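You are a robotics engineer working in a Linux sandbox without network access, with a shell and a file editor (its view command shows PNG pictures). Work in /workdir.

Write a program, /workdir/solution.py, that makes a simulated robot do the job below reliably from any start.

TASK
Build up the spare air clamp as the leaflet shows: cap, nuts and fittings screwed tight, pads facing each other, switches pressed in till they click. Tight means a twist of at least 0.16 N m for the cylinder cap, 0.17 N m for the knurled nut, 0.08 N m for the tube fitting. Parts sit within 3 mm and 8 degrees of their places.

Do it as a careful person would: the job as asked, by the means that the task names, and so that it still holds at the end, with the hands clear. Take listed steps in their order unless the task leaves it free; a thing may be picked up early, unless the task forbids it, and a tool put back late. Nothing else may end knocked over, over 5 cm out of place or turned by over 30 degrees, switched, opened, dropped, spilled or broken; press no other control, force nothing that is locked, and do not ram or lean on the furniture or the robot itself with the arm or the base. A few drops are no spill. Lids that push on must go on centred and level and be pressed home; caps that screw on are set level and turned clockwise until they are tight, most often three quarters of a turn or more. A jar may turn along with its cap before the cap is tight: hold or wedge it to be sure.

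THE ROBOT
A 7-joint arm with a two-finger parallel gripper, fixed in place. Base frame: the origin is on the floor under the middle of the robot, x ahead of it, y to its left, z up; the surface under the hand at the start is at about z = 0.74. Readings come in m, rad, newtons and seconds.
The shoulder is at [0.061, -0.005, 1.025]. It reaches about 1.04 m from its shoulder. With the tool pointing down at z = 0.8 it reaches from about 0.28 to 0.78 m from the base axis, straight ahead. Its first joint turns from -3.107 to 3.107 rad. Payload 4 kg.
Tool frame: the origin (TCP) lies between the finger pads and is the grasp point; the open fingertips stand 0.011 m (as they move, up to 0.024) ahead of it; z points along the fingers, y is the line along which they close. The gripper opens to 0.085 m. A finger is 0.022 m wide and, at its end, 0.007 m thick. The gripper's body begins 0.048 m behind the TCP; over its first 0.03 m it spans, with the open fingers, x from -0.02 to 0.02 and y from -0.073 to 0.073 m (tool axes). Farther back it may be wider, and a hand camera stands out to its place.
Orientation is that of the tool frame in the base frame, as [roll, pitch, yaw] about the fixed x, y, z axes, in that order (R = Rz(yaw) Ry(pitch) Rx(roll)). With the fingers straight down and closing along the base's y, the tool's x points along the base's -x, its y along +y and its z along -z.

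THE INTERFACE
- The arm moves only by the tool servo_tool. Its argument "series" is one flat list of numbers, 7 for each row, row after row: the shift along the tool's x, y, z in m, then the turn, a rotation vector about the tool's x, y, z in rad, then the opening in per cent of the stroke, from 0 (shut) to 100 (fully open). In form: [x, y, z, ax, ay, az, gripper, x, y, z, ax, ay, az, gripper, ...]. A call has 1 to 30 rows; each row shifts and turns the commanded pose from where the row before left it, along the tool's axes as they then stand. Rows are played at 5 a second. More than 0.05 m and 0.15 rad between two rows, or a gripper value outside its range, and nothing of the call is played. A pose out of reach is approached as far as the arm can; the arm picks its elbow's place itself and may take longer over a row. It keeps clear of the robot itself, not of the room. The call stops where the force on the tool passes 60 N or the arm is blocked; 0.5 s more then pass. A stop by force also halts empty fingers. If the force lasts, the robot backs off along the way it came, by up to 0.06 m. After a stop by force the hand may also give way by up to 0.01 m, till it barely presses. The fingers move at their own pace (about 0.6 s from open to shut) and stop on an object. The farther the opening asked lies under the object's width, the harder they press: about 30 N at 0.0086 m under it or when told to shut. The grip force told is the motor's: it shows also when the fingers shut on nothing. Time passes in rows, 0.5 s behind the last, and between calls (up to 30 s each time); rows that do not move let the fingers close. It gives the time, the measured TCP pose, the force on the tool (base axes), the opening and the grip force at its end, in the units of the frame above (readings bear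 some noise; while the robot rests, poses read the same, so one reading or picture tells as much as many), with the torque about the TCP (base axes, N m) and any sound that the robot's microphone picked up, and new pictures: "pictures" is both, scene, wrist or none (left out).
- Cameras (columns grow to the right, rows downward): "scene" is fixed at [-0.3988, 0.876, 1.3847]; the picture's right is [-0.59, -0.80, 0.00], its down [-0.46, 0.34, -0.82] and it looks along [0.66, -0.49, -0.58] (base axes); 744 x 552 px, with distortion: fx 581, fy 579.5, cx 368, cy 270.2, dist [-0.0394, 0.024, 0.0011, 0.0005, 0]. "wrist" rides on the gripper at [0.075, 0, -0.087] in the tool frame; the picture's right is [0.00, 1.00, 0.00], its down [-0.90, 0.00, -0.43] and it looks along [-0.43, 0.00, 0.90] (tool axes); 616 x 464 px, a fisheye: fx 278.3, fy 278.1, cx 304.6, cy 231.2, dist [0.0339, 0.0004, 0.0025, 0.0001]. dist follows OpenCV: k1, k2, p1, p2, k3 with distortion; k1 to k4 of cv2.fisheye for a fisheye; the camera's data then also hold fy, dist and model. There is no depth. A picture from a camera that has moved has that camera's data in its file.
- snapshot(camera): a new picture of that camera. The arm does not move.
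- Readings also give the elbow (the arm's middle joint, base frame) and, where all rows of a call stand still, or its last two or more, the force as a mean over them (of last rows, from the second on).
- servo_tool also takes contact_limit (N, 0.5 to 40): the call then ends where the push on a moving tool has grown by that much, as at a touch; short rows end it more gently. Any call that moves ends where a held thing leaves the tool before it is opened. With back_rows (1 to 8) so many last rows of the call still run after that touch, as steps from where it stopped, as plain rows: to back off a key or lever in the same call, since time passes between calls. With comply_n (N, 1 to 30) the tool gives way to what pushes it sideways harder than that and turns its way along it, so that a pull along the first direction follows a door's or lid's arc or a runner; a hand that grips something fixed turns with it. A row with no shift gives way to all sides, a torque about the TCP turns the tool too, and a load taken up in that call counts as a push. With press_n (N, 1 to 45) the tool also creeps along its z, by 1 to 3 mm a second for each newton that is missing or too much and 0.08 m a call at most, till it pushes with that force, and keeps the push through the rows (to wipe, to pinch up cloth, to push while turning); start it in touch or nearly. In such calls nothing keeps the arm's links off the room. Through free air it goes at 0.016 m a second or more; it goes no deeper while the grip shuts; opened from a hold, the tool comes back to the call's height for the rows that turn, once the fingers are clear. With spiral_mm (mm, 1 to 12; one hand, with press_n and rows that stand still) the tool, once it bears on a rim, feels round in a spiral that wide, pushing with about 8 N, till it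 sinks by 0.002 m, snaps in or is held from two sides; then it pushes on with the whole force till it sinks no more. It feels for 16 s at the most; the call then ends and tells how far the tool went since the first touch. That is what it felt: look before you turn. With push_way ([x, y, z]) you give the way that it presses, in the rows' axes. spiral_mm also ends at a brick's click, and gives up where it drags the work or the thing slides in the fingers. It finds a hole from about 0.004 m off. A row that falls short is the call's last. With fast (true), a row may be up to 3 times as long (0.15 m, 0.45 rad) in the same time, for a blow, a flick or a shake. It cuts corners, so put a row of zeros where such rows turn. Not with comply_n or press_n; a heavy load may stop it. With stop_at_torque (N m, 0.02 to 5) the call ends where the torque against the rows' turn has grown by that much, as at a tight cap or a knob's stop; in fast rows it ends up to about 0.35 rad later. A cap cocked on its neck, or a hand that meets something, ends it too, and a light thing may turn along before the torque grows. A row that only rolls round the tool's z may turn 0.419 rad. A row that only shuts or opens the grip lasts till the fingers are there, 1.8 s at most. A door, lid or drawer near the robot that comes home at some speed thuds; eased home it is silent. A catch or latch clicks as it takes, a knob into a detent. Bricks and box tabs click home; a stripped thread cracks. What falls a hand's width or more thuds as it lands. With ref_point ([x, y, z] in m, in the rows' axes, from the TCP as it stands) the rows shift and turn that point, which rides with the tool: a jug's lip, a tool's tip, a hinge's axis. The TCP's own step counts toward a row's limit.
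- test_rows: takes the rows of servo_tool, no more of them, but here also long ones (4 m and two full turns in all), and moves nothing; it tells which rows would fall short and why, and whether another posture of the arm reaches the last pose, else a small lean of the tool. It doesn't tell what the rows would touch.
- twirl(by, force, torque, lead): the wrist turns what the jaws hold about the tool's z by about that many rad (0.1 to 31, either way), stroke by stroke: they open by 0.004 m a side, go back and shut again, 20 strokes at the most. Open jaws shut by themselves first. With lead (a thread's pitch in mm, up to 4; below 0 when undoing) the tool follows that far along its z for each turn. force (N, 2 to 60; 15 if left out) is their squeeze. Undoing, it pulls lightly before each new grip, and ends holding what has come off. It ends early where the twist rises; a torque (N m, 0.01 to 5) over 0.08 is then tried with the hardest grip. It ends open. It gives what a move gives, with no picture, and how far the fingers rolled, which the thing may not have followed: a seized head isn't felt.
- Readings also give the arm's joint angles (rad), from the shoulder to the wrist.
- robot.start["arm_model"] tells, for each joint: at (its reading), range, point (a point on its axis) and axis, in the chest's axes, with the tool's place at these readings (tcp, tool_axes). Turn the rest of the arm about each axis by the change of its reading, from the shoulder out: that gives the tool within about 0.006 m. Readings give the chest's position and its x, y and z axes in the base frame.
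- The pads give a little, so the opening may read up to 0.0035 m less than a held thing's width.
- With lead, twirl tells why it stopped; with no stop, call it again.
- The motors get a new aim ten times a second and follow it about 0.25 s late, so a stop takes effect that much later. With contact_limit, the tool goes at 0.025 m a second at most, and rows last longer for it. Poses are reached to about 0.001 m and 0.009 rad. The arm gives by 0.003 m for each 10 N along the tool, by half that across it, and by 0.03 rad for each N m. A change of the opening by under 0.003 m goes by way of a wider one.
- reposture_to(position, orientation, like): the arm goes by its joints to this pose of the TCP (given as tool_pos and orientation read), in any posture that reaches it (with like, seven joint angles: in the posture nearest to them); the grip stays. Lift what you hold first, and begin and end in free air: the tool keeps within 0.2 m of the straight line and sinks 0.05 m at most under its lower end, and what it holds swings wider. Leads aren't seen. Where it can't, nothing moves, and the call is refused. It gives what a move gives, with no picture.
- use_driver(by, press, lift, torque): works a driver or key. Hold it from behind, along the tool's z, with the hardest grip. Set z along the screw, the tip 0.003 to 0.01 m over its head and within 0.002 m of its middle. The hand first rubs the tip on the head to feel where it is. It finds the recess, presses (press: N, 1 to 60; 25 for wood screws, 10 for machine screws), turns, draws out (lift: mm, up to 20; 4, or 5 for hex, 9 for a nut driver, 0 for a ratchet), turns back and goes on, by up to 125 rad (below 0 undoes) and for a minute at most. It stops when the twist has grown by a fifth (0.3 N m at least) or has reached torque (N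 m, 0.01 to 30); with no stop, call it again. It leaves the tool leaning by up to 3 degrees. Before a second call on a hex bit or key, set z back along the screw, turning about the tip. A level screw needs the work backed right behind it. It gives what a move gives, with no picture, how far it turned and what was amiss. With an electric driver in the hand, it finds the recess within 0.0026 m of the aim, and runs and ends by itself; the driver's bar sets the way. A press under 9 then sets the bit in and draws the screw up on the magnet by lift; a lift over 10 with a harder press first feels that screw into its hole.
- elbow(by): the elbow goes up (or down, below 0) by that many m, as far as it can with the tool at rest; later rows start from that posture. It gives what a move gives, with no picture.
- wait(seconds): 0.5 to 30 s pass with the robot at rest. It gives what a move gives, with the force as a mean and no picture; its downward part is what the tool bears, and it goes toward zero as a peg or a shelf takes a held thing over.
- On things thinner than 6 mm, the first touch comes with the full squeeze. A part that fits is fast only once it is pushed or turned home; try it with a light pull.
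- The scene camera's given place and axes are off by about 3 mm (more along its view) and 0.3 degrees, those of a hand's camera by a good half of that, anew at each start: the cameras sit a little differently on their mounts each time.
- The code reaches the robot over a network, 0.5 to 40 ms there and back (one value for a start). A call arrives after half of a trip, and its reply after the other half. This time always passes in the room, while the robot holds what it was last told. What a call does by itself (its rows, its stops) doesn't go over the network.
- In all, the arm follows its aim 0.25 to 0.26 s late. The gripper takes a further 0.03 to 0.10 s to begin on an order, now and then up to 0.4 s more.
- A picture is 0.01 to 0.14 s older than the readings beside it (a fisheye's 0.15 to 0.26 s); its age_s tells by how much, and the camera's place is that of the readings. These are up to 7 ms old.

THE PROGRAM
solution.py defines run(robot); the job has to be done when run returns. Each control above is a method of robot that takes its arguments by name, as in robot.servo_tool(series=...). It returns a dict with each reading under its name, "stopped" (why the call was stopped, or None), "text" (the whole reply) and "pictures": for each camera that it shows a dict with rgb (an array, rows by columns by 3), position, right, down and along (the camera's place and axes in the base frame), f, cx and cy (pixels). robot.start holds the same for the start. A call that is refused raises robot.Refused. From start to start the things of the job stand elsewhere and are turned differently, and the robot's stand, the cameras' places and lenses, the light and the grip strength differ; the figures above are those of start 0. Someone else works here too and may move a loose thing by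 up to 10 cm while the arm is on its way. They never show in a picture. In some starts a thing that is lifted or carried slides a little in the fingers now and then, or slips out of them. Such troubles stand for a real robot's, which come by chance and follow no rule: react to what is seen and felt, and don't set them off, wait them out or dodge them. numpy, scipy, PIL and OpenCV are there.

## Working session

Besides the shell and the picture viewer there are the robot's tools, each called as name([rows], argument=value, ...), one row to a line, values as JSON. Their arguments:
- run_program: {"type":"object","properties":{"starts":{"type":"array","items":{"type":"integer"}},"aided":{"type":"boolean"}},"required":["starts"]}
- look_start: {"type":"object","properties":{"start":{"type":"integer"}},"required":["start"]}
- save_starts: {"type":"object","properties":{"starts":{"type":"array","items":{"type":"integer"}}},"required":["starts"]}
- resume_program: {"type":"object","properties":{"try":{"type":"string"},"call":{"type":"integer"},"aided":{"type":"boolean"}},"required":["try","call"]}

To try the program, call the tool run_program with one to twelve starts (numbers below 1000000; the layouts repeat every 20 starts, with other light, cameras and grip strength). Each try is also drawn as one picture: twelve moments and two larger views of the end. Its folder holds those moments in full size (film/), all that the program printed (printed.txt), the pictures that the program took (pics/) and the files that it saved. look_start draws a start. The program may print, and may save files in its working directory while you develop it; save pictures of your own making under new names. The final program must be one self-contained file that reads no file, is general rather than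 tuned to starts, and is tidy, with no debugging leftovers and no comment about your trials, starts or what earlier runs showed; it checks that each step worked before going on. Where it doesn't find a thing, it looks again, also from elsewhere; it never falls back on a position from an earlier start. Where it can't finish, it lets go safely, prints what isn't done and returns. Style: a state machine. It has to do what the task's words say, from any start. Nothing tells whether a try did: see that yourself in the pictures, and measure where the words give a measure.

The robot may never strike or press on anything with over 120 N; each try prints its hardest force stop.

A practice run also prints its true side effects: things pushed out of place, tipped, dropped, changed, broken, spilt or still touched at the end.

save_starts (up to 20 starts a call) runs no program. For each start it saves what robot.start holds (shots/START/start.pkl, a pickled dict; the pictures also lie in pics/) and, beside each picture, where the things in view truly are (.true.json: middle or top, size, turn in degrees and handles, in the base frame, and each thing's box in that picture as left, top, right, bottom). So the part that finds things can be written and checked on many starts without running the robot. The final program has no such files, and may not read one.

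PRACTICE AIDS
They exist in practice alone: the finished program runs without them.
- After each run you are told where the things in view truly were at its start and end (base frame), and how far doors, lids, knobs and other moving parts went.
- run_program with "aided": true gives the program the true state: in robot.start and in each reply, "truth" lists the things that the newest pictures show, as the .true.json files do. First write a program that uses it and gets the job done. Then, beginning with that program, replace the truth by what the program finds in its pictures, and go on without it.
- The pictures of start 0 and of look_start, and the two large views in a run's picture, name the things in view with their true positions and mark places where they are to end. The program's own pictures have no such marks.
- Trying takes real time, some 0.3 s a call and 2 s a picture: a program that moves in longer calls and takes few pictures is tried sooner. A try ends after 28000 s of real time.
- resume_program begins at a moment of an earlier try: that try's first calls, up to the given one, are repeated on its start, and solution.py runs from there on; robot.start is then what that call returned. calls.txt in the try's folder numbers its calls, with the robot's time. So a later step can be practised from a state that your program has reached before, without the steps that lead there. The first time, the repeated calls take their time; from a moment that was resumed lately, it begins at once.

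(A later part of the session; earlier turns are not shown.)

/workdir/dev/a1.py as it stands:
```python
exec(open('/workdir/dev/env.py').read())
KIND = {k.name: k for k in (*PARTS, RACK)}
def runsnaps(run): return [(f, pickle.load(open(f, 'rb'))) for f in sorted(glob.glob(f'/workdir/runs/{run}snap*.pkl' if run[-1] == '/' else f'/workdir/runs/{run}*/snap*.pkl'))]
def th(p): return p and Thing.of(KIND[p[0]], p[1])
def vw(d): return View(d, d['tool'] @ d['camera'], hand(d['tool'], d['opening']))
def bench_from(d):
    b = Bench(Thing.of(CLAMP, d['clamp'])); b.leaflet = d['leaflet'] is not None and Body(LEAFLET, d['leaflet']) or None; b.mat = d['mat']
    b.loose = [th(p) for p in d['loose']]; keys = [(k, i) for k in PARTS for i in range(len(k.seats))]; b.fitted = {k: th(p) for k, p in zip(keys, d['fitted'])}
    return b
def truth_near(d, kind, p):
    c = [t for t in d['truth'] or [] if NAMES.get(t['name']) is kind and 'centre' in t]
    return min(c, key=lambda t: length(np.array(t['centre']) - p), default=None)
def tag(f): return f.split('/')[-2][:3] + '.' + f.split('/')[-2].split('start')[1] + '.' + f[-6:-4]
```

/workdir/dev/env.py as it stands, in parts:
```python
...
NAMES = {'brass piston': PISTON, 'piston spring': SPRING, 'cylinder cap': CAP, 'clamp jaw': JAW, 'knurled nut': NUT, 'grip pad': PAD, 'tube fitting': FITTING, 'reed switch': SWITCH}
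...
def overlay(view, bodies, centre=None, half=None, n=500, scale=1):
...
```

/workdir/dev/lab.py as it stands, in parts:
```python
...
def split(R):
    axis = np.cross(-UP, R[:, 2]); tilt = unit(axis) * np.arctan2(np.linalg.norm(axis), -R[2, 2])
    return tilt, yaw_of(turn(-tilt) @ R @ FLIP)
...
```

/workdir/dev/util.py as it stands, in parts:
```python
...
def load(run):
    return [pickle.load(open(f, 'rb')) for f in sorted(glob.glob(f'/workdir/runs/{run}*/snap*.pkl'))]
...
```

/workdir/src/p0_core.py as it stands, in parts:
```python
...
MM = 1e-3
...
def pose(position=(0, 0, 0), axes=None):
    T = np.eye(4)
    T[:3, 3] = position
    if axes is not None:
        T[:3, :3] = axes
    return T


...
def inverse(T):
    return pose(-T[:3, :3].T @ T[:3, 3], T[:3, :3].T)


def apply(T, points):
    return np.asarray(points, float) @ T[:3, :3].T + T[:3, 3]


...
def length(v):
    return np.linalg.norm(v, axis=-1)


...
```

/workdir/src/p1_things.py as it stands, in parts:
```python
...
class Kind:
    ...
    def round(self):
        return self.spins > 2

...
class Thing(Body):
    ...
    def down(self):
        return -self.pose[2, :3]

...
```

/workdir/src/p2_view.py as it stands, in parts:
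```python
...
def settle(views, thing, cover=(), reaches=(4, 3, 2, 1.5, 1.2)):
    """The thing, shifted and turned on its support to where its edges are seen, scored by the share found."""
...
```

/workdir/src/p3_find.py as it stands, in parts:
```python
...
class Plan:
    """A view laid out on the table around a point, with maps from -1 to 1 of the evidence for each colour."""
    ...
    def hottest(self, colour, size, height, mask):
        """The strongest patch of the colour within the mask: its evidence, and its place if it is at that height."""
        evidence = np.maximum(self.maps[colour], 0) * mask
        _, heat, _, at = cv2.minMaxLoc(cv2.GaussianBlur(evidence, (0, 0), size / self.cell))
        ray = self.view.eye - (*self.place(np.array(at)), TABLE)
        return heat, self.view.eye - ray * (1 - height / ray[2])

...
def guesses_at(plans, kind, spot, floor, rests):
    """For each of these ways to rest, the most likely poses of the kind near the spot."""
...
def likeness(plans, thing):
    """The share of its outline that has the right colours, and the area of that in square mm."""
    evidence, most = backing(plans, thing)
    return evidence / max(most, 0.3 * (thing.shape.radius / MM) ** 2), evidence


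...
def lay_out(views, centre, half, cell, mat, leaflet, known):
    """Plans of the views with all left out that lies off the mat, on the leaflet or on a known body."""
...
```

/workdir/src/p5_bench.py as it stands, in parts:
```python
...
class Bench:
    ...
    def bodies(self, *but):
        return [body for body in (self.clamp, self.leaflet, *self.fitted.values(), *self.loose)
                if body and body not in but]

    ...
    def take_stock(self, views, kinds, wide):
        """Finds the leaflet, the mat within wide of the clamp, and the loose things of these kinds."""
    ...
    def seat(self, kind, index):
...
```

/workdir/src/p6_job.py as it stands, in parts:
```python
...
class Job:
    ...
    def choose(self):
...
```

```bash
cd /workdir; for f in runs/02[013]_*/printed.txt; do grep -v '^$' $f | python3 -c "
import sys,re
L=[l.rstrip() for l in sys.stdin]
for i,l in enumerate(L):
    if 'has left the fingers' in l and not any('DROP' in x for x in L[i-4:i]):
        print('$f'.split('/')[1], l)
        for x in L[i-3:i]: print('     ', re.sub(r' e\[.*?\]','',x)[:260])
"; done
```

```text
020_start6 align: the piston has left the fingers
          t101 n7 p[-182.7   99.3  132.2] foot[-184.    99.4   74.5] F[0.5, 0.1, 0.2] Tz0.01 o12.0/37.8
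      ALIGN piston t101
          t104 n10 p[  4.5  -2.1 130.9] foot[ 2.8 -2.1 73.2] F[-0.4, -0.7, -0.2] Tz0.0 o0.4/30.6 stopped in row 10: the held thing left the tool; the commanded pose is now the measured one
020_start6 pick: the piston has left the fingers
          t180 n3 p[-101.9   46.    56.7] F[-0.4, -0.2, -0.1] Tz-0.06 o28.4/0.1
          t181 n1 p[-101.7   46.1   57.9] F[-0.1, -0.9, 0.4] Tz-0.03 o12.1/37.4
          t184 n7 p[-101.6   45.1  133.4] foot[-101.    45.    75.5] F[0.0, 0.2, -0.7] Tz0.0 o0.0/28.1 stopped in row 7: the held thing left the tool; the commanded pose is now the measured one
020_start6 pick: the knurled nut has left the fingers
          t505 n3 p[101.1 -74.9  28.2] F[0.5, 0.1, -0.3] Tz-0.01 o39.7/0.0
          t506 n1 p[101.  -75.   28.1] F[-0.3, 0.9, 0.5] Tz-0.02 o23.0/37.6
          t508 n7 p[102.2 -75.3 106.3] foot[102.  -75.2  78.2] F[-0.5, -0.1, -0.4] Tz-0.01 o12.2/3.7
020_start6 pick: the grip pad has left the fingers
          t952 n2 p[ 57.4 123.   43.3] F[-0.7, -0.3, -0.5] Tz-0.01 o47.3/0.0
          t954 n1 p[ 57.6 123.1  42.9] F[-0.2, -0.3, -0.3] Tz0.0 o40.2/38.1
          t956 n7 p[ 57.2 122.1 118.4] foot[ 58.7 116.5  75.5] F[0.7, -0.6, 0.8] Tz0.04 o0.1/30.0 stopped in row 7: the held thing left the tool; the commanded pose is now the measured one
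023_start1 pick: the piston has left the fingers
          t59 n3 p[-167.6 -201.6   57.9] F[0.1, 0.3, -0.6] Tz-0.02 o27.7/0.1
          t60 n1 p[-167.7 -201.7   57.8] F[-0.7, -0.5, -0.5] Tz0.04 o11.7/23.1
          t62 n7 p[-167.9 -200.6  132.4] foot[-168.4 -200.6   74.6] F[1.0, 0.3, -0.3] Tz0.01 o0.1/19.4
023_start11 pick: the jaw has left the fingers
          t284 n3 p[ 18.  261.6  58.1] F[-0.1, 0.8, 0.1] Tz-0.04 o42.3/0.1
          t285 n1 p[ 18.  261.6  58.2] F[0.1, 0.8, 0.5] Tz0.02 o26.0/43.7
          t287 n7 p[ 18.9 260.9 129.7] foot[  0.1 273.4  71.5] F[-0.5, 0.0, -0.4] Tz0.04 o0.0/24.1 stopped in row 7: the held thing left the tool; the commanded pose is now the measured one
023_start16 align: the jaw has left the fingers
          t596 n7 p[-89.4 290.4 131.6] foot[-92.2 271.2  72.9] F[0.3, 0.5, -1.3] Tz-0.02 o25.8/40.9
      ALIGN jaw t596
          t599 n29 p[-50.8 217.7 136.5] foot[-29.3 202.1  80.7] F[0.7, -0.3, 0.5] Tz0.02 o0.2/32.4 stopped in row 11: the held thing left the tool; the commanded pose is now the measured one
023_start8 pick: the piston has left the fingers
          t135 n3 p[127.   16.3  26.4] F[-0.3, -0.9, 0.4] Tz0.02 o28.5/0.1
          t136 n1 p[127.   16.3  26.3] F[-0.4, -0.1, -0.5] Tz-0.01 o11.6/40.2
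          t137 n7 p[127.2  16.3 100.8] foot[87.9 16.1 92.3] F[-0.2, 0.2, 0.0] Tz-0.01 o0.1/32.1
023_start8 pick: the jaw has left the fingers
          t609 n2 p[107.3 -10.6  57.4] F[-0.4, 0.0, -1.2] Tz0.01 o42.1/0.2
          t610 n1 p[107.4 -10.5  57.5] F[-0.3, -0.1, 0.6] Tz0.01 o26.2/40.1
          t612 n7 p[105.9 -12.1 133.2] foot[128.3 -14.   75.7] F[0.9, -0.9, 0.6] Tz0.04 o0.0/28.9 stopped in row 7: the held thing left the tool; the commanded pose is now the measured one
023_start8 pick: the knurled nut has left the fingers
          t788 n3 p[-133.3   87.8   27.6] F[-0.8, 0.4, 0.4] Tz-0.03 o39.0/0.1
          t789 n1 p[-133.3   87.8   27.4] F[-0.5, -0.2, 0.2] Tz0.0 o23.7/39.8
          t791 n7 p[-133.2   87.3  103.4] foot[-133.1   87.3   76. ] F[0.3, -0.2, -0.6] Tz-0.01 o0.0/28.3
```

```bash
cd /workdir; python3 - <<'E'
exec(open('dev/a1.py').read())
S=runsnaps('023_start2/')
print(len(S), [ (d['state'][:3],d['todo'][0][0][:3]) for f,d in S[:40]])
d=S[12][1]
for t in d['truth']: print({k:v for k,v in t.items() if k!='box'})
E
```

```text
90 [('SUR', 'pis'), ('SUR', 'pis'), ('SUR', 'pis'), ('SUR', 'pis'), ('SUR', 'pis'), ('SUR', 'pis'), ('APP', 'pis'), ('SUR', 'pis'), ('SUR', 'pis'), ('SUR', 'pis'), ('SUR', 'pis'), ('SUR', 'pis'), ('SUR', 'pis'), ('INS', 'pis'), ('APP', 'pis'), ('APP', 'spr'), ('SUR', 'spr'), ('SUR', 'spr'), ('SUR', 'spr'), ('SUR', 'spr'), ('SUR', 'spr'), ('SUR', 'spr'), ('INS', 'spr'), ('INS', 'spr'), ('APP', 'cyl'), ('SUR', 'cyl'), ('SUR', 'cyl'), ('SUR', 'cyl'), ('SUR', 'cyl'), ('SUR', 'cyl'), ('SUR', 'cyl'), ('APP', 'jaw'), ('SUR', 'jaw'), ('SUR', 'jaw'), ('SUR', 'jaw'), ('SUR', 'jaw'), ('SUR', 'jaw'), ('SUR', 'jaw'), ('APP', 'jaw'), ('ALI', 'jaw')]
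{'name': 'brass piston', 'centre': [0.512, 0.287, 0.802], 'size': [0.031, 0.031, 0.05], 'yaw': -78.0, 'tilt': 82, 'foot_top_z': [0.777, 0.827]}
{'name': 'piston spring', 'centre': [0.525, 0.55, 0.747], 'size': [0.018, 0.018, 0.015], 'yaw': 33.0, 'tilt': 0, 'foot_top_z': [0.74, 0.755]}
{'name': 'clamp jaw', 'centre': [0.57, 0.455, 0.767], 'size': [0.056, 0.04, 0.054], 'yaw': -101.0, 'tilt': 0, 'foot_top_z': [0.74, 0.794]}
{'name': 'grip pad', 'centre': [0.368, 0.321, 0.759], 'size': [0.012, 0.04, 0.038], 'yaw': -42.0, 'tilt': 0, 'foot_top_z': [0.74, 0.778]}
{'name': 'clamp jaw', 'centre': [0.415, 0.459, 0.767], 'size': [0.056, 0.04, 0.054], 'yaw': 173.0, 'tilt': 0, 'foot_top_z': [0.74, 0.794]}
{'name': 'grip pad', 'centre': [0.719, 0.081, 0.759], 'size': [0.012, 0.04, 0.038], 'yaw': 144.0, 'tilt': 0, 'foot_top_z': [0.74, 0.778]}
{'name': 'cylinder cap', 'centre': [0.33, 0.504, 0.747], 'size': [0.046, 0.046, 0.014], 'yaw': -74.0, 'tilt': 0, 'foot_top_z': [0.74, 0.754]}
{'name': 'knurled nut', 'centre': [0.343, 0.052, 0.747], 'size': [0.024, 0.024, 0.014], 'yaw': 7.0, 'tilt': 0, 'foot_top_z': [0.74, 0.754]}
{'name': 'tube fitting', 'centre': [0.441, 0.164, 0.755], 'size': [0.017, 0.017, 0.03], 'yaw': 114.0, 'tilt': 0, 'foot_top_z': [0.74, 0.77]}
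{'name': 'reed switch', 'centre': [0.37, 0.197, 0.759], 'size': [0.009, 0.007, 0.033], 'yaw': -90.0, 'tilt': 0, 'foot_top_z': [0.743, 0.776]}
{'name': 'knurled nut', 'centre': [0.448, 0.082, 0.747], 'size': [0.024, 0.024, 0.014], 'yaw': 162.0, 'tilt': 0, 'foot_top_z': [0.74, 0.754]}
{'name': 'tube fitting', 'centre': [0.476, 0.004, 0.755], 'size': [0.017, 0.017, 0.03], 'yaw': -118.0, 'tilt': 0, 'foot_top_z': [0.74, 0.77]}
{'name': 'reed switch', 'centre': [0.37, 0.157, 0.759], 'size': [0.009, 0.007, 0.033], 'yaw': -90.0, 'tilt': 0, 'foot_top_z': [0.743, 0.776]}
{'name': 'leaflet', 'centre': [0.786, 0.355, 0.873], 'size': [0.42, 0.193, 0.265], 'yaw': -91.0, 'tilt': 0, 'foot_top_z': [0.74, 1.005]}
{'name': 'red plug', 'centre': [0.518, -0.101, 0.746], 'size': [0.013, 0.013, 0.058], 'yaw': -90.0, 'tilt': 90, 'foot_top_z': [0.74, 0.753]}
{'name': 'red lead', 'centre': [0.411, -0.123, 0.743], 'corners': [[0.347, -0.107, 0.742], [0.35, -0.142, 0.742], [0.491, -0.145, 0.746], [0.491, -0.101, 0.746]], 'top_z': 0.746}
```

```bash
cd /workdir; cat > dev/d1.py <<'E'
# dataset of surveys after a loss
exec(open('dev/a1.py').read())
def cases(runs=('020_start6/',)+tuple(f'023_start{s}/' for s in (1,39,2,4,8,11,15,16))):
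    out=[]
    for run in runs:
        S=runsnaps(run); groups=[]; 
        for i,(f,d) in enumerate(S):
            if d['state']=='SURVEY':
                if i==0 or S[i-1][1]['state']!='SURVEY' or d['t']-S[i-1][1]['t']>25 or d['todo']!=S[i-1][1]['todo']: groups.append([])
                groups[-1].append(i)
        first=groups[0]; prev={}
        for g in groups:
            T={}
            for i in g:
                for t in S[i][1]['truth'] or []:
                    if t['name'] in NAMES and 'centre' in t: T[t['name'],tuple(np.round(np.array(t['centre'])/0.004))]=t
            new=[t for k,t in T.items() if not any(k[0]==p['name'] and length(np.array(t['centre'])-p['centre'])<0.004 for p in prev.values())]
            prev=T
            if g is first or not S[g[0]][1]['todo']: continue
            kind=KIND[S[g[0]][1]['todo'][0][0]]
            nxt=S[min(g[-1]+1,len(S)-1)][1]
            for t in new:
                if NAMES[t['name']] is kind:
                    c=np.array(t['centre']); loc=apply(inverse(nxt['clamp']),c)*1000
                    err=min([length(th(p).middle-c) for p in nxt['loose'] if p[0]==kind.name],default=9)
                    fit=min([length(th(p).middle-c) for p in nxt['fitted'] if p[0]==kind.name],default=9)
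                    if fit<0.004 and S[g[0]][1]['fitted'] and any(length(th(p).middle-c)<0.004 for p in S[g[0]][1]['fitted']): continue
                    out.append(dict(run=run,g=g,first=first,kind=kind.name,t=t,loc=loc,err=err,files=[S[i][0] for i in g],firstfiles=[S[i][0] for i in first],nxt=S[min(g[-1]+1,len(S)-1)][0]))
    return out
if __name__=='__main__':
    C=cases(); pickle.dump(C,open('dev/cases.pkl','wb'))
    for i,c in enumerate(C): print(i,c['run'][:3],c['run'][9:-1],c['g'][0],len(c['g']),c['kind'],np.round(c['loc']).astype(int),'tilt',c['t']['tilt'],'FOUND %.1f'%(c['err']*1000) if c['err']<0.012 else '-')
E
python3 dev/d1.py
```

```text
0 020 6 9 8 piston [-101   45   25] tilt 0 FOUND 0.4
1 020 6 42 6 knurled nut [100 -81   7] tilt 0 FOUND 0.2
2 020 6 58 8 grip pad [ 54 116  19] tilt 0 FOUND 0.3
3 023 1 7 6 piston [-162 -195   25] tilt 0 FOUND 0.4
4 023 1 14 6 piston [-16   7  62] tilt 84 -
5 023 1 29 6 spring [21 69 55] tilt 0 -
6 023 1 38 6 cylinder cap [ 10 -10  68] tilt 40 -
7 023 1 47 6 jaw [17 38 83] tilt 21 -
8 023 1 56 6 jaw [120  96  27] tilt 0 -
9 023 1 56 6 jaw [122 158  28] tilt 90 FOUND 0.2
10 023 1 63 6 tube fitting [ -68 -161    9] tilt 90 -
11 023 1 72 6 tube fitting [-54 -22  39] tilt 90 -
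12 023 1 89 6 reed switch [-106  -96    3] tilt 90 FOUND 0.9
13 023 39 7 6 piston [118 202  12] tilt 106 FOUND 1.2
14 023 39 21 6 spring [-98  40   7] tilt 0 FOUND 1.9
15 023 39 28 6 cylinder cap [  -4 -213    7] tilt 0 FOUND 0.9
16 023 39 35 6 cylinder cap [  11 -146    7] tilt 0 FOUND 0.5
17 023 39 45 6 jaw [-86 141  28] tilt 90 FOUND 0.2
18 023 39 57 6 jaw [-122   -4   34] tilt 74 FOUND 9.1
19 023 39 75 6 knurled nut [ 86 -34   7] tilt 180 -
20 023 39 85 6 grip pad [ -28 -133   19] tilt 0 -
21 023 39 95 6 tube fitting [-95  24  11] tilt 66 FOUND 4.1
22 023 39 133 6 reed switch [46 27 43] tilt 90 -
23 023 39 143 6 reed switch [  46 -199    3] tilt 90 -
24 023 2 7 6 piston [-18   0  62] tilt 82 -
25 023 2 16 6 spring [11 91 55] tilt 0 -
26 023 2 25 6 cylinder cap [-21  34  59] tilt 11 -
27 023 2 32 6 jaw [-64  88  35] tilt 0 FOUND 8.1
28 023 2 48 6 jaw [109  26   7] tilt 134 FOUND 0.1
29 023 2 55 6 tube fitting [-55  42  38] tilt 90 -
30 023 2 64 6 tube fitting [-114  -97    9] tilt 90 -
31 023 2 73 6 reed switch [-13 -22  52] tilt 90 -
32 023 2 82 6 reed switch [-78 -84  24] tilt 0 -
33 023 4 7 6 piston [-101   71   25] tilt 0 FOUND 0.2
34 023 4 17 6 spring [ 68 -76   9] tilt 90 FOUND 2.9
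35 023 4 24 6 spring [ 70 -73   9] tilt 90 FOUND 0.4
36 023 4 31 6 cylinder cap [ 0  0 73] tilt 49 -
37 023 4 40 6 jaw [-14  44  84] tilt 25 -
38 023 4 49 6 jaw [ 77 135  27] tilt 0 FOUND 0.3
39 023 4 49 6 jaw [-102   57   11] tilt 142 -
40 023 4 59 6 knurled nut [158 -53  12] tilt 90 -
41 023 4 66 6 knurled nut [ 112 -267    7] tilt 0 FOUND 0.2
42 023 4 75 6 grip pad [-283  -31 -734] tilt 90 -
43 023 4 85 6 tube fitting [ -33 -149    9] tilt 90 -
44 023 4 94 6 tube fitting [-65 -33  39] tilt 90 -
45 023 4 103 6 reed switch [141 -29   3] tilt 90 FOUND 0.6
46 023 8 7 6 piston [112  17  12] tilt 106 FOUND 0.7
47 023 8 14 6 piston [112  10  25] tilt 0 FOUND 0.6
48 023 8 24 6 spring [-42  99  15] tilt 0 -
49 023 8 33 6 cylinder cap [87 73  7] tilt 0 FOUND 0.5
50 023 8 43 6 jaw [  9 180  27] tilt 0 FOUND 0.5
51 023 8 53 6 jaw [132 -13  30] tilt 6 FOUND 3.1
52 023 8 60 6 jaw [105 -23  29] tilt 8 FOUND 2.6
53 023 8 73 6 knurled nut [-146  131    7] tilt 180 FOUND 0.6
54 023 8 80 6 knurled nut [-17  85  63] tilt 180 -
55 023 8 89 6 knurled nut [-101 -133    7] tilt 0 FOUND 0.5
56 023 8 98 6 grip pad [-267  167 -734] tilt 90 -
57 023 8 124 6 tube fitting [-416  108 -686] tilt 90 -
58 023 8 133 6 tube fitting [ -11 -204    9] tilt 90 FOUND 1.3
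59 023 8 144 6 reed switch [79 81  3] tilt 90 FOUND 0.5
60 023 11 7 6 piston [-27  28  73] tilt 0 -
61 023 11 16 6 spring [ 0  4 33] tilt 0 -
62 023 11 26 6 cylinder cap [132  20  11] tilt 169 FOUND 4.2
63 023 11 33 6 jaw [  4 272  27] tilt 0 FOUND 1.1
64 023 11 40 6 jaw [ 88 115  27] tilt 0 FOUND 0.2
65 023 11 53 6 jaw [-69 221   7] tilt 134 -
66 023 15 7 6 piston [-109   -7   12] tilt 106 FOUND 0.4
67 023 15 21 6 spring [147  37  12] tilt 40 FOUND 5.5
68 023 15 35 6 cylinder cap [ 15 128   7] tilt 0 FOUND 0.6
69 023 15 45 6 jaw [ 74 189  33] tilt 11 -
70 023 15 45 6 jaw [ 79 235  27] tilt 0 -
71 023 15 54 6 tube fitting [-67  16  38] tilt 91 -
72 023 15 63 6 tube fitting [-127 -152    9] tilt 90 -
73 023 15 72 6 reed switch [90 64  4] tilt 90 FOUND 0.6
74 023 15 86 6 reed switch [ 43 -24  43] tilt 90 -
75 023 16 7 6 piston [-131  117   25] tilt 0 FOUND 0.2
76 023 16 17 6 spring [ 70 167   9] tilt 90 FOUND 2.3
77 023 16 27 6 spring [ -40 -239    9] tilt 90 FOUND 2.4
78 023 16 41 6 cylinder cap [-101  152    7] tilt 0 FOUND 0.6
79 023 16 51 6 jaw [-54 154  17] tilt 99 FOUND 3.5
80 023 16 58 6 jaw [-114  303   27] tilt 0 FOUND 1.2
81 023 16 74 6 jaw [-117  142   28] tilt 90 FOUND 0.7
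82 023 16 89 6 knurled nut [-97   5   7] tilt 180 FOUND 0.5
83 023 16 99 6 knurled nut [-19 -61  63] tilt 180 -
84 023 16 108 6 grip pad [  99 -243    6] tilt 90 FOUND 0.4
85 023 16 120 6 grip pad [  26 -288    6] tilt 90 FOUND 0.2
86 023 16 130 6 tube fitting [  -2 -119    8] tilt 90 FOUND 0.6
87 023 16 142 6 tube fitting [-134  -93    9] tilt 90 FOUND 1.3
88 023 16 149 6 reed switch [67  7  3] tilt 90 FOUND 0.7
```

```bash
cd /workdir; cat dev/util.py | sed -n 1,60p; cat > dev/d2.py <<'E'
exec(open('dev/a1.py').read())
C=pickle.load(open('dev/cases.pkl','rb'))
def L(f): return pickle.load(open(f,'rb'))
ims=[]
for i in map(int,sys.argv[1:]):
    c=C[i]; p=np.array(c['t']['centre'])
    for f in c['files'][-6:]:
        d=L(f); v=vw(d); im=overlay(v,[],p,0.06,250); cv2.putText(im,f"{i} {c['kind'][-7:]}",(2,14),0,0.5,(0,255,255),1); ims.append(im)
rows=[np.hstack(ims[k:k+6]) for k in range(0,len(ims),6)]
cv2.imwrite('v/a.png',np.vstack(rows))
E
python3 dev/d2.py 10 30 43 72 23 48
```

```text
import cv2, numpy as np, pickle, glob
def load(run):
    return [pickle.load(open(f, 'rb')) for f in sorted(glob.glob(f'/workdir/runs/{run}*/snap*.pkl'))]
def proj(p, X):
    X = np.atleast_2d(X) - p['position']
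    x, y, z = X @ p['right'], X @ p['down'], X @ p['along']
    r = np.hypot(x, y) + 1e-12; t = np.arctan2(r, z); k = p['dist']
    d = t * (1 + k[0]*t**2 + k[1]*t**4 + k[2]*t**6 + k[3]*t**8)
    return np.stack([p['cx'] + p['f'] * d * x / r, p['cy'] + p['fy'] * d * y / r], -1)
def virt(p, c, half, n=500, up=(0, 0, 1)):
    """pinhole re-rendering centred on c; half = half width in m at c"""
    c = np.array(c, float); z = c - p['position']; z /= np.linalg.norm(z)
    x = -p['right'] + z * (p['right'] @ z); x /= np.linalg.norm(x); y = np.cross(z, x)
    half = np.broadcast_to(half, 2); m = int(n * half[1] / half[0])
    u, v = np.meshgrid(np.linspace(-half[0], half[0], n), np.linspace(-half[1], half[1], m))
    uv = proj(p, (c + u[..., None] * x + v[..., None] * y).reshape(-1, 3)).astype(np.float32).reshape(m, n, 2)
    return cv2.remap(p['rgb'][..., ::-1].copy(), uv[..., 0], uv[..., 1], cv2.INTER_CUBIC)
def tile(ims, cols, name):
    h = max(i.shape[0] for i in ims); w = max(i.shape[1] for i in ims)
    ims = [cv2.copyMakeBorder(i, 0, h - i.shape[0], 0, w - i.shape[1], cv2.BORDER_CONSTANT) for i in ims]
    while len(ims) % cols: ims.append(np.zeros_like(ims[0]))
    cv2.imwrite(f'/workdir/v/{name}.png', np.vstack([np.hstack(ims[i:i + cols]) for i in range(0, len(ims), cols)]))
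def vray(p, c, half, n, uv):
    c = np.array(c, float); z = c - p['position']; z /= np.linalg.norm(z)
    x = -p['right'] + z * (p['right'] @ z); x /= np.linalg.norm(x); y = np.cross(z, x)
    half = np.broadcast_to(half, 2); m = int(n * half[1] / half[0])
    q = c + x * half[0] * (2 * uv[0] / (n - 1) - 1) + y * half[1] * (2 * uv[1] / (m - 1) - 1)
    d = q - p['position']; return p['position'], d / np.linalg.norm(d)
def tri(rays):
    A = sum(np.eye(3) - np.outer(d, d) for o, d in rays); b = sum((np.eye(3) - np.outer(d, d)) @ o for o, d in rays)
    X = np.linalg.solve(A, b)
    return X, max(np.linalg.norm(np.cross(X - o, d)) for o, d in rays)
```

View /workdir/v/a.png

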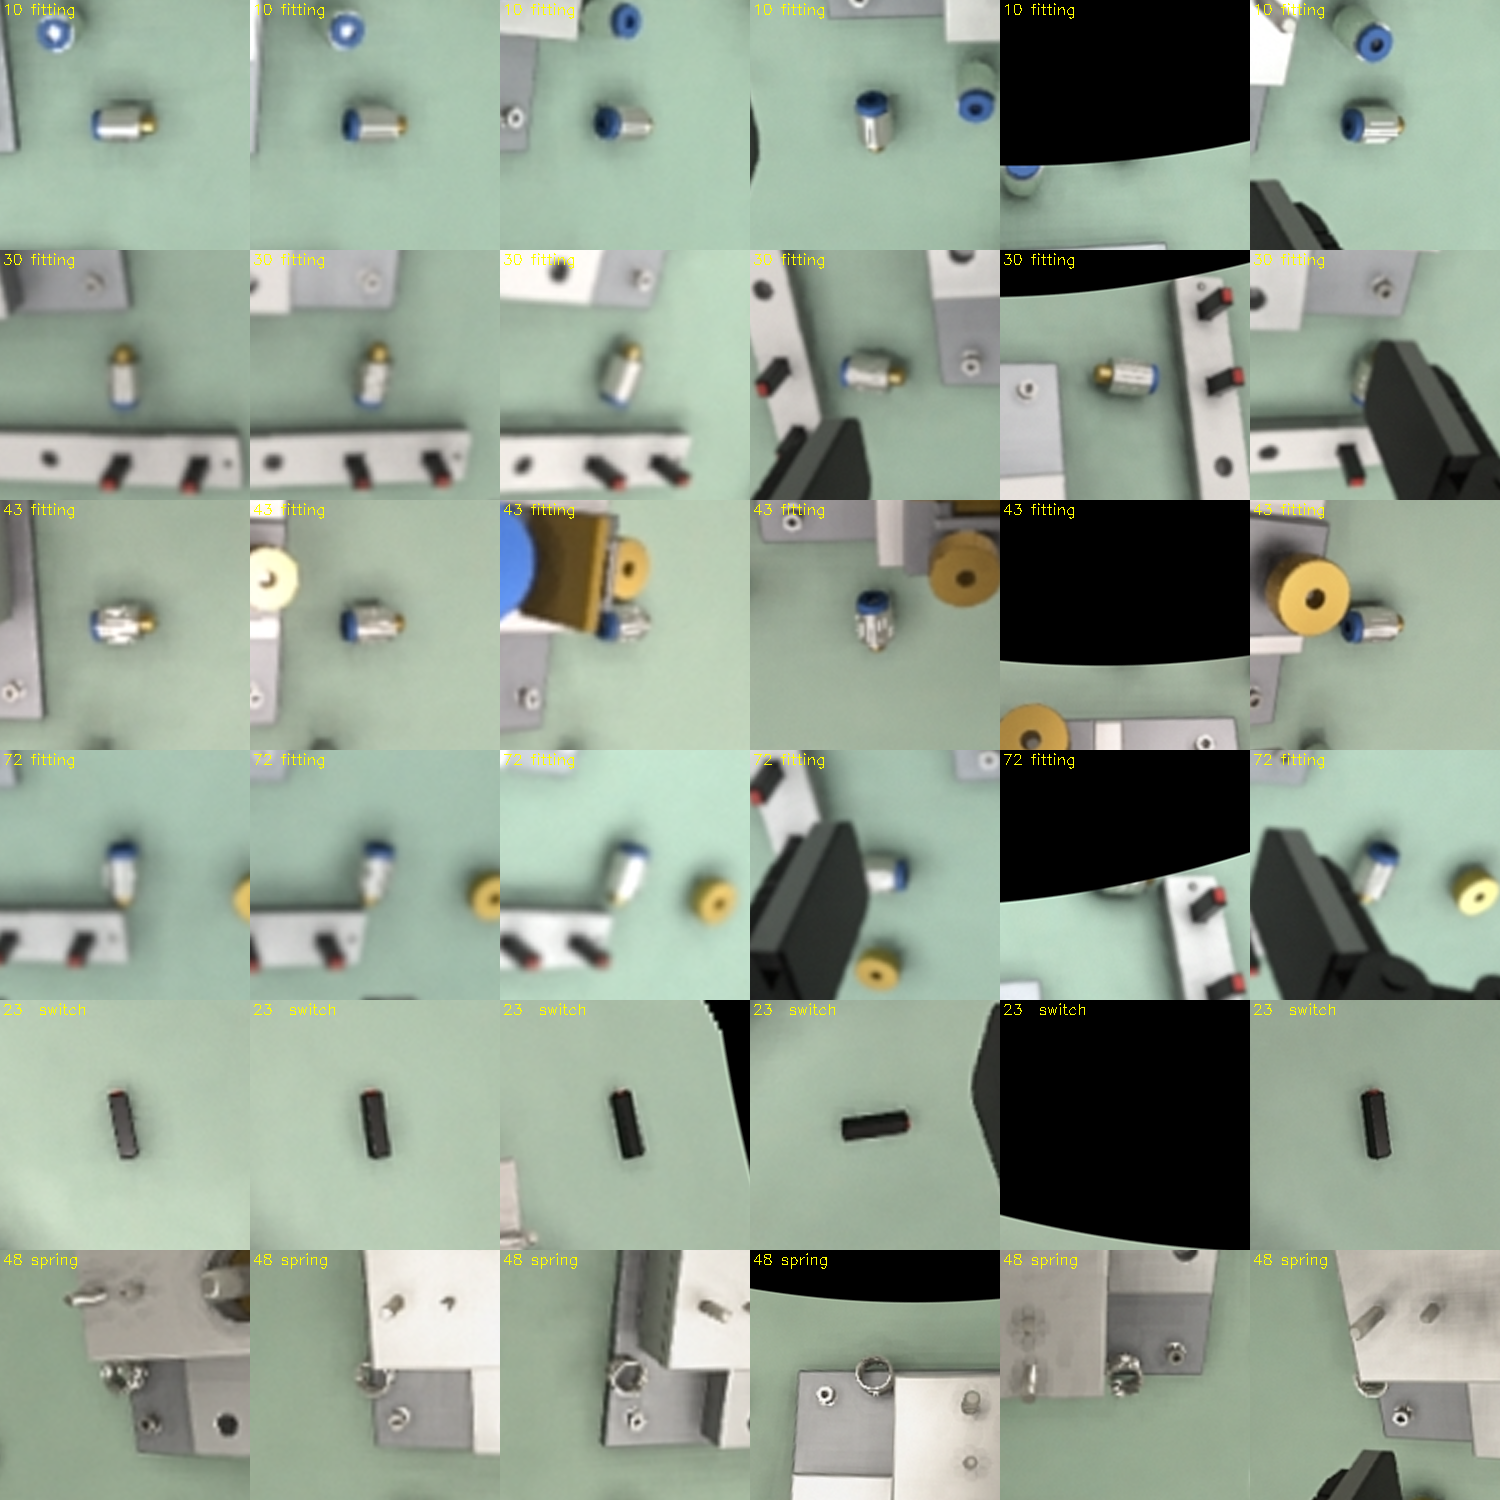

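```bash
cd /workdir; cat > dev/d3.py <<'E'
exec(open('dev/a1.py').read())
C=pickle.load(open('dev/cases.pkl','rb'))
def L(f): return pickle.load(open(f,'rb'))
def setup(i):
    c=C[i]; D=[L(f) for f in c['files'][-6:]]; d=D[-1]; b=bench_from(d); kind=KIND[c['kind']]
    # fitted keys from poses
    b.fitted={}
    for p in d['fitted']:
        k=KIND[p[0]]; y=apply(inverse(d['clamp']),p[1][:3,3])[1]; b.fitted[k,int(len(k.seats)>1 and y<0)]=th(p)
    return c,[vw(x) for x in D],b,kind
if __name__=='__main__':
  for i in map(int,sys.argv[1:]):
    c,views,b,kind=setup(i); t=time.time()
    n0=[x for x in b.loose if x.kind is kind]
    kinds=[x.kind for x in b.loose]+[kind]
    b.take_stock(views,kinds,0.41); p=np.array(c['t']['centre'])
    new=[x for x in b.loose if x.kind is kind]
    print(i,kind.name,len(n0),[(round(length(x.middle-p)*1000,1),round(x.score,2),x.down.round(2)) for x in new],round(time.time()-t))
    x=min(new,key=lambda x:length(x.middle-p),default=None)
    if x and length(x.middle-p)<0.012:
        t=time.time(); g=b.choose([x],b.seat(kind,0)); print('   plan',g and (round(g.cost,1),g.goal and g.goal.down.round(2)),round(time.time()-t))
E
python3 dev/d3.py 10 30 43 72 23 40 65 8 70 20 19; grep -v '^$' runs/023_start1/printed.txt | grep -A12 'DROP tube' | grep 'FOUND\|skipped\|DROP' | cut -c1-600
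```

```text
10 tube fitting 1 [(np.float64(54.8), 0.65, array([-0., -0., -1.]))] 9
30 tube fitting 0 [] 11
43 tube fitting 1 [(np.float64(74.6), 0.58, array([-0., -0., -1.]))] 6
72 tube fitting 0 [] 7
23 reed switch 1 [(np.float64(0.5), 0.93, array([ 1., -0., -0.])), (np.float64(217.0), 0.44, array([ 1., -0., -0.]))] 5
   plan None 2
40 knurled nut 1 [(np.float64(203.4), 0.79, array([-0., -0., -1.])), (np.float64(0.3), 0.59, array([ 1., -0., -0.]))] 9
   plan (np.float64(4.1), array([1., 0., 0.])) 5
65 jaw 1 [(np.float64(296.0), 0.63, array([-0., -0., -1.])), (np.float64(0.9), 0.63, array([ 0.71, -0.  ,  0.71]))] 9
   plan None 30
8 jaw 0 [(np.float64(61.7), 0.65, array([-1., -0., -0.]))] 18
70 jaw 1 [] 37
20 grip pad 1 [(np.float64(195.4), 0.86, array([-0., -0., -1.])), (np.float64(0.7), 0.89, array([-0., -0., -1.]))] 4
   plan (np.float64(4.8), None) 0
19 knurled nut 1 [(np.float64(102.0), 0.84, array([-0., -0., -1.])), (np.float64(0.5), 0.69, array([-0., -0., -1.]))] 5
   plan (np.float64(0.3), None) 1
  DROP tube fitting at [-65.7 -35.   74. ]
  DROP tube fitting at [-62.2 -32.   74. ]
```

```bash
cd /workdir; cat > /tmp/x.py <<'E'
exec(open('dev/d3.py').read().split("if __name__")[0])
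_id=identify
def identify(plans,kinds,spot,known):
    r=_id(plans,kinds,spot,known); print('  id',[k.name[:5] for k in kinds],(spot-p[:2])*1000,r and (r.kind.name,round(r.score,2))); return r
_h=Plan.hottest
for i in (10,72,30,43):
    c,views,b,kind=setup(i); p=np.array(c['t']['centre']); print(i)
    b.take_stock(views,[x.kind for x in b.loose]+[kind],0.41)
    known=b.bodies(b.leaflet); plans=lay_out(views,b.clamp.pose[:3,3],0.5,2*MM,b.mat,b.leaflet,known)
    print([round(pl.hottest('blue',4*MM,22*MM,1)[0],2) for pl in plans])
    for g in guesses_at(plans,kind,p[:2],0,kind.rests):
        s=settle(views,g,known); print('   ',g.down,(g.middle-p)*1000,np.round(likeness(plans,g),2),(s.middle-p)*1000,round(s.score,2))
E
python3 /tmp/x.py
```

```text
10
  id ['cylin', 'tube '] [-16.44 119.48] None
  id ['cylin', 'tube '] [-45.65 141.57] None
  id ['cylin', 'tube '] [-20.16 148.23] None
  id ['cylin', 'tube '] [-71.69 175.74] ('cylinder cap', 1.0)
  id ['cylin', 'tube '] [-58.26 114.55] None
  id ['cylin', 'tube '] [-47.19 166.32] None
  id ['cylin', 'tube '] [  4.24 128.88] None
  id ['cylin', 'tube '] [-75.45 153.13] None
  id ['cylin', 'tube '] [-27.81 168.54] None
  id ['cylin', 'tube '] [-63.66 134.37] None
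  id ['cylin', 'tube '] [-42.05 107.35] None
  id ['cylin', 'tube '] [ -1.92 146.41] None
  id ['cylin', 'tube '] [267.55 -74.63] None
  id ['cylin', 'tube '] [314.64 -27.54] None
[1.0, 1.0, 1.0, 1.0, 1.0, 1.0]
    [ 1. -0. -0.] [ 0.   0.  -0.8] [  0.42 740.23] [-0.28 -0.39 -0.8 ] 0.62
72
  id ['cylin', 'tube '] [ 263.72 -251.36] None
  id ['cylin', 'tube '] [ 210.93 -251.36] None
  id ['cylin', 'tube '] [ 231.67 -253.25] None
  id ['cylin', 'tube '] [ 190.2  -251.36] None
  id ['cylin', 'tube '] [-102.18  338.15] None
  id ['cylin', 'tube '] [-102.    417.87] None
  id ['cylin', 'tube '] [-104.06  360.78] None
  id ['cylin', 'tube '] [ 246.75 -253.25] None
  id ['cylin', 'tube '] [-103.89  434.83] None
  id ['cylin', 'tube '] [22.93  9.49] None
  id ['cylin', 'tube '] [-100.29  323.07] None
  id ['cylin', 'tube '] [-105.95  375.87] None
  id ['cylin', 'tube '] [18.5  -5.03] None
  id ['cylin', 'tube '] [ 276.91 -257.02] None
[0.92, 0.97, 0.29, 0.46, 0.31, 0.69]
    [-0. -0. -1.] [-12.   2.   6.] [  -0.42 -471.5 ] [-12.42   2.97   6.  ] 0.23
    [ 1. -0. -0.] [ 0.   2.  -0.8] [  0.17 259.92] [ 1.75  3.09 -0.8 ] 0.42
    [ 0. -0.  1.] [-12.   4.   6.] [  -0.32 -298.39] [-13.48   2.94   6.  ] 0.22
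30
  id ['cylin', 'tube '] [ 77.61 154.91] None
  id ['cylin', 'tube '] [ 88.27 131.29] ('cylinder cap', 0.56)
  id ['cylin', 'tube '] [90.67 92.14] ('cylinder cap', 0.56)
  id ['cylin', 'tube '] [ 85.15 177.52] ('cylinder cap', 0.3)
  id ['cylin', 'tube '] [101.23 163.09] ('cylinder cap', 0.4)
  id ['cylin', 'tube '] [ 252.93 -306.14] None
  id ['cylin', 'tube '] [ 190.75 -306.14] None
  id ['cylin', 'tube '] [ 228.44 -306.14] None
  id ['cylin', 'tube '] [ 68.08 109.08] None
  id ['cylin', 'tube '] [-116.48  288.7 ] None
  id ['cylin', 'tube '] [ 209.59 -306.14] None
  id ['cylin', 'tube '] [-114.52  376.  ] None
  id ['cylin', 'tube '] [-116.48  309.43] None
  id ['cylin', 'tube '] [73.73 90.25] None
[1.0, 1.0, 1.0, 1.0, 1.0, 1.0]
    [ 1. -0. -0.] [-2.   0.  -0.8] [  0.24 396.75] [ 0.01  0.27 -0.8 ] 0.47
43
  id ['cylin', 'tube '] [-41.22  79.42] None
  id ['cylin', 'tube '] [-77.54 125.08] None
  id ['cylin', 'tube '] [-100.38   97.83] None
  id ['cylin', 'tube '] [-51.09 117.13] None
  id ['cylin', 'tube '] [-70.25 152.42] None
  id ['cylin', 'tube '] [-73.24 100.14] None
  id ['cylin', 'tube '] [-99.41 132.37] None
  id ['cylin', 'tube '] [-52.91 139.01] None
  id ['cylin', 'tube '] [-92.12 154.24] None
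  id ['cylin', 'tube '] [-63.82  79.42] None
  id ['cylin', 'tube '] [-111.17  115.82] None
  id ['cylin', 'tube '] [-37.45 100.14] None
  id ['cylin', 'tube '] [-109.    167.52] None
  id ['cylin', 'tube '] [-125.95  148.69] None
[0.99, 1.0, 1.0, 1.0, 1.0, 1.0]
    [ 1. -0. -0.] [ 0.   0.  -0.8] [  0.3  533.56] [-0.36  0.22 -0.8 ] 0.6
    [ 0. -0.  1.] [-4.  0.  6.] [  -0.1  -138.56] [-3.87  1.15  6.  ] 0.33
```

```bash
cd /workdir; for f in runs/023_*/printed.txt; do grep -v '^$' $f | python3 -c "
import sys,re
L=[l.rstrip() for l in sys.stdin]
for i,l in enumerate(L):
    if 'missed' in l or 'did not get there' in l:
        print('$f'.split('/')[1], l)
        g=[x for x in L[:i] if x.startswith('  GRASP')][-1]; s=[x for x in L[:i] if x.startswith('    snap')][-1];  v=[x for x in L[:i] if x.startswith('  SEEN')][-1]
        print('   ',s.strip(),v,g)
        for x in L[i-1:i]: print('     ', re.sub(r' e\[.*?\]','',x)[:140])
"; done
```

```text
023_start1 pick: the fingers missed the piston
    snap 21   SEEN piston moved[ 2.5 -0.5  0. ] score 0.46   GRASP[ 1.5 -2.4 83.8] lean -0 open 28 cost 0.7 goal None
          t176 n1 p[ 1.7 -0.3 87.1] F[-2.1, 3.3, 4.5] Tz0.01 o29.6/21.5
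023_start11 set_down: the hand did not get there
    snap 99   SEEN tube fitting moved[0.1 1.3 0. ] score 0.67   GRASP[-125.7  194.1   27.4] lean 38 open 33 cost 1.7 goal [-120.  200.    0.]
          t1204 n45 p[-129.7  200.9  102.2] foot[-109.9  195.2   77.2] F[-0.6, 0.0, -0.3] Tz-0.01 o16.8/43.7 out of reach, approached as far as th
023_start15 pick: the hand did not get there
    snap 92   SEEN reed switch moved[1.4 0.3 0. ] score 0.58   GRASP[ 72.6 261.9  27.4] lean -15 open 23 cost 0.9 goal [-169.3  146.4    4.4]
          t1073 n4 p[ 72.2 261.9  34. ] F[-0.1, -0.3, 1.8] Tz0.0 o23.4/0.0 stopped in row 4: TOUCH
023_start15 pick: the fingers missed the reed switch
    snap 99   SEEN reed switch moved[0.6 0.2 0. ] score 0.47   GRASP[ 73.  262.2  27.4] lean -15 open 23 cost 0.9 goal [-169.3  146.4    4.4]
          t1131 n1 p[ 75.4 262.5  34.1] F[1.3, -1.7, 8.8] Tz0.03 o11.2/23.6
023_start16 pick: the fingers missed the spring
    snap 26   SEEN spring moved[-0.3 -0.3  0. ] score 0.49   GRASP[ -40.3 -240.3   28.8] lean -0 open 34 cost 0.3 goal None
          t287 n1 p[ -39.8 -239.6   28.9] F[-0.3, -0.4, -1.0] Tz0.0 o22.9/41.1
023_start16 pick: the fingers missed the spring
    snap 33   SEEN spring moved[-0.2  1.8  0. ] score 0.51   GRASP[ -40.3 -239.3   28.8] lean -0 open 34 cost 0.3 goal None
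          t338 n1 p[ -39.5 -240.1   28. ] F[-0.3, 0.5, 1.0] Tz0.01 o22.8/40.7
023_start16 pick: the fingers missed the grip pad
    snap 119   SEEN grip pad moved[0.9 0.4 0. ] score 0.83   GRASP[  53.3 -276.1   26.5] lean 23 open 69 cost 3.8 goal [  40. -280.    0.]
          t1518 n1 p[  55.9 -275.5   40. ] F[0.0, -0.5, 18.5] Tz0.01 o13.4/40.7
023_start39 pick: the fingers missed the cylinder cap
    snap 27   SEEN cylinder cap moved[0.3 0.  0. ] score 0.91   GRASP[ -12.1 -149.7   25.6] lean -0 open 62 cost 0.4 goal None
          t331 n1 p[ -12.1 -149.5   25.7] F[0.1, 0.2, -0.7] Tz-0.01 o0.0/18.5
023_start39 pick: the hand did not get there
    snap 104   SEEN tube fitting moved[4.4 3.3 0. ] score 0.43   GRASP[-96.9  27.2  27.5] lean -0 open 33 cost 1.9 goal [-151.   132.     8.2]
          t1365 n5 p[-95.6  28.5  79.1] F[-0.7, -0.2, 0.8] Tz0.0 o32.7/0.1 stopped in row 4: TOUCH
023_start39 pick: the hand did not get there
    snap 111   SEEN tube fitting moved[4.3 0.2 0. ] score 0.46   GRASP[-97.7  23.9  27.5] lean -0 open 33 cost 1.1 goal [-151.   132.     8.2]
          t1453 n5 p[-96.2  23.6  79. ] F[0.2, 0.2, 1.9] Tz0.01 o33.0/0.0 stopped in row 4: TOUCH
023_start39 pick: the hand did not get there
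    snap 118   SEEN tube fitting moved[1.6 7.6 0. ] score 0.43   GRASP[-97.3  30.2  27.5] lean -0 open 33 cost 1.3 goal [-151.   132.     8.2]
          t1531 n5 p[-96.6  31.2  79.3] F[0.4, -0.1, 1.0] Tz-0.03 o33.0/0.1 stopped in row 4: TOUCH
023_start39 pick: the hand did not get there
    snap 125   SEEN tube fitting moved[ 4.9 -2.2  0. ] score 0.49   GRASP[-97.5  22.6  27.5] lean -0 open 39 cost 2.9 goal [-151.   132.     8.2]
          t1611 n5 p[-96.8  23.1  78.6] F[-0.3, 1.2, 0.6] Tz-0.01 o39.1/0.1 stopped in row 4: TOUCH
023_start39 pick: the fingers missed the reed switch
    snap 142   SEEN reed switch moved[-0.5 -0.3  0. ] score 0.54   GRASP[  46.  -200.2   47.8] lean -0 open 25 cost 0.6 goal None
          t1812 n1 p[  46.2 -200.2   47.5] F[0.3, 0.4, 0.2] Tz-0.01 o0.2/18.1
023_start4 pick: the fingers missed the spring
    snap 23   SEEN spring moved[-3.  -2.2  0. ] score 0.36   GRASP[ 72.9 -74.5  30.3] lean -0 open 34 cost 0.7 goal None
          t220 n1 p[ 72.8 -74.5  31.8] F[-0.3, 0.0, 0.9] Tz-0.01 o22.6/44.7
023_start4 pick: the fingers missed the knurled nut
    snap 65   SEEN knurled nut moved[-0.  -0.1  0. ] score 0.75   GRASP[  67.3 -235.1   27.7] lean -0 open 40 cost 0.3 goal None
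          t600 n1 p[  67.1 -235.1   27.3] F[0.1, 0.6, -0.2] Tz0.0 o0.0/36.2
```

```bash
cd /workdir; python3 dev/d2.py 4 6 7 25 31 39
```

```text
(no output)
```

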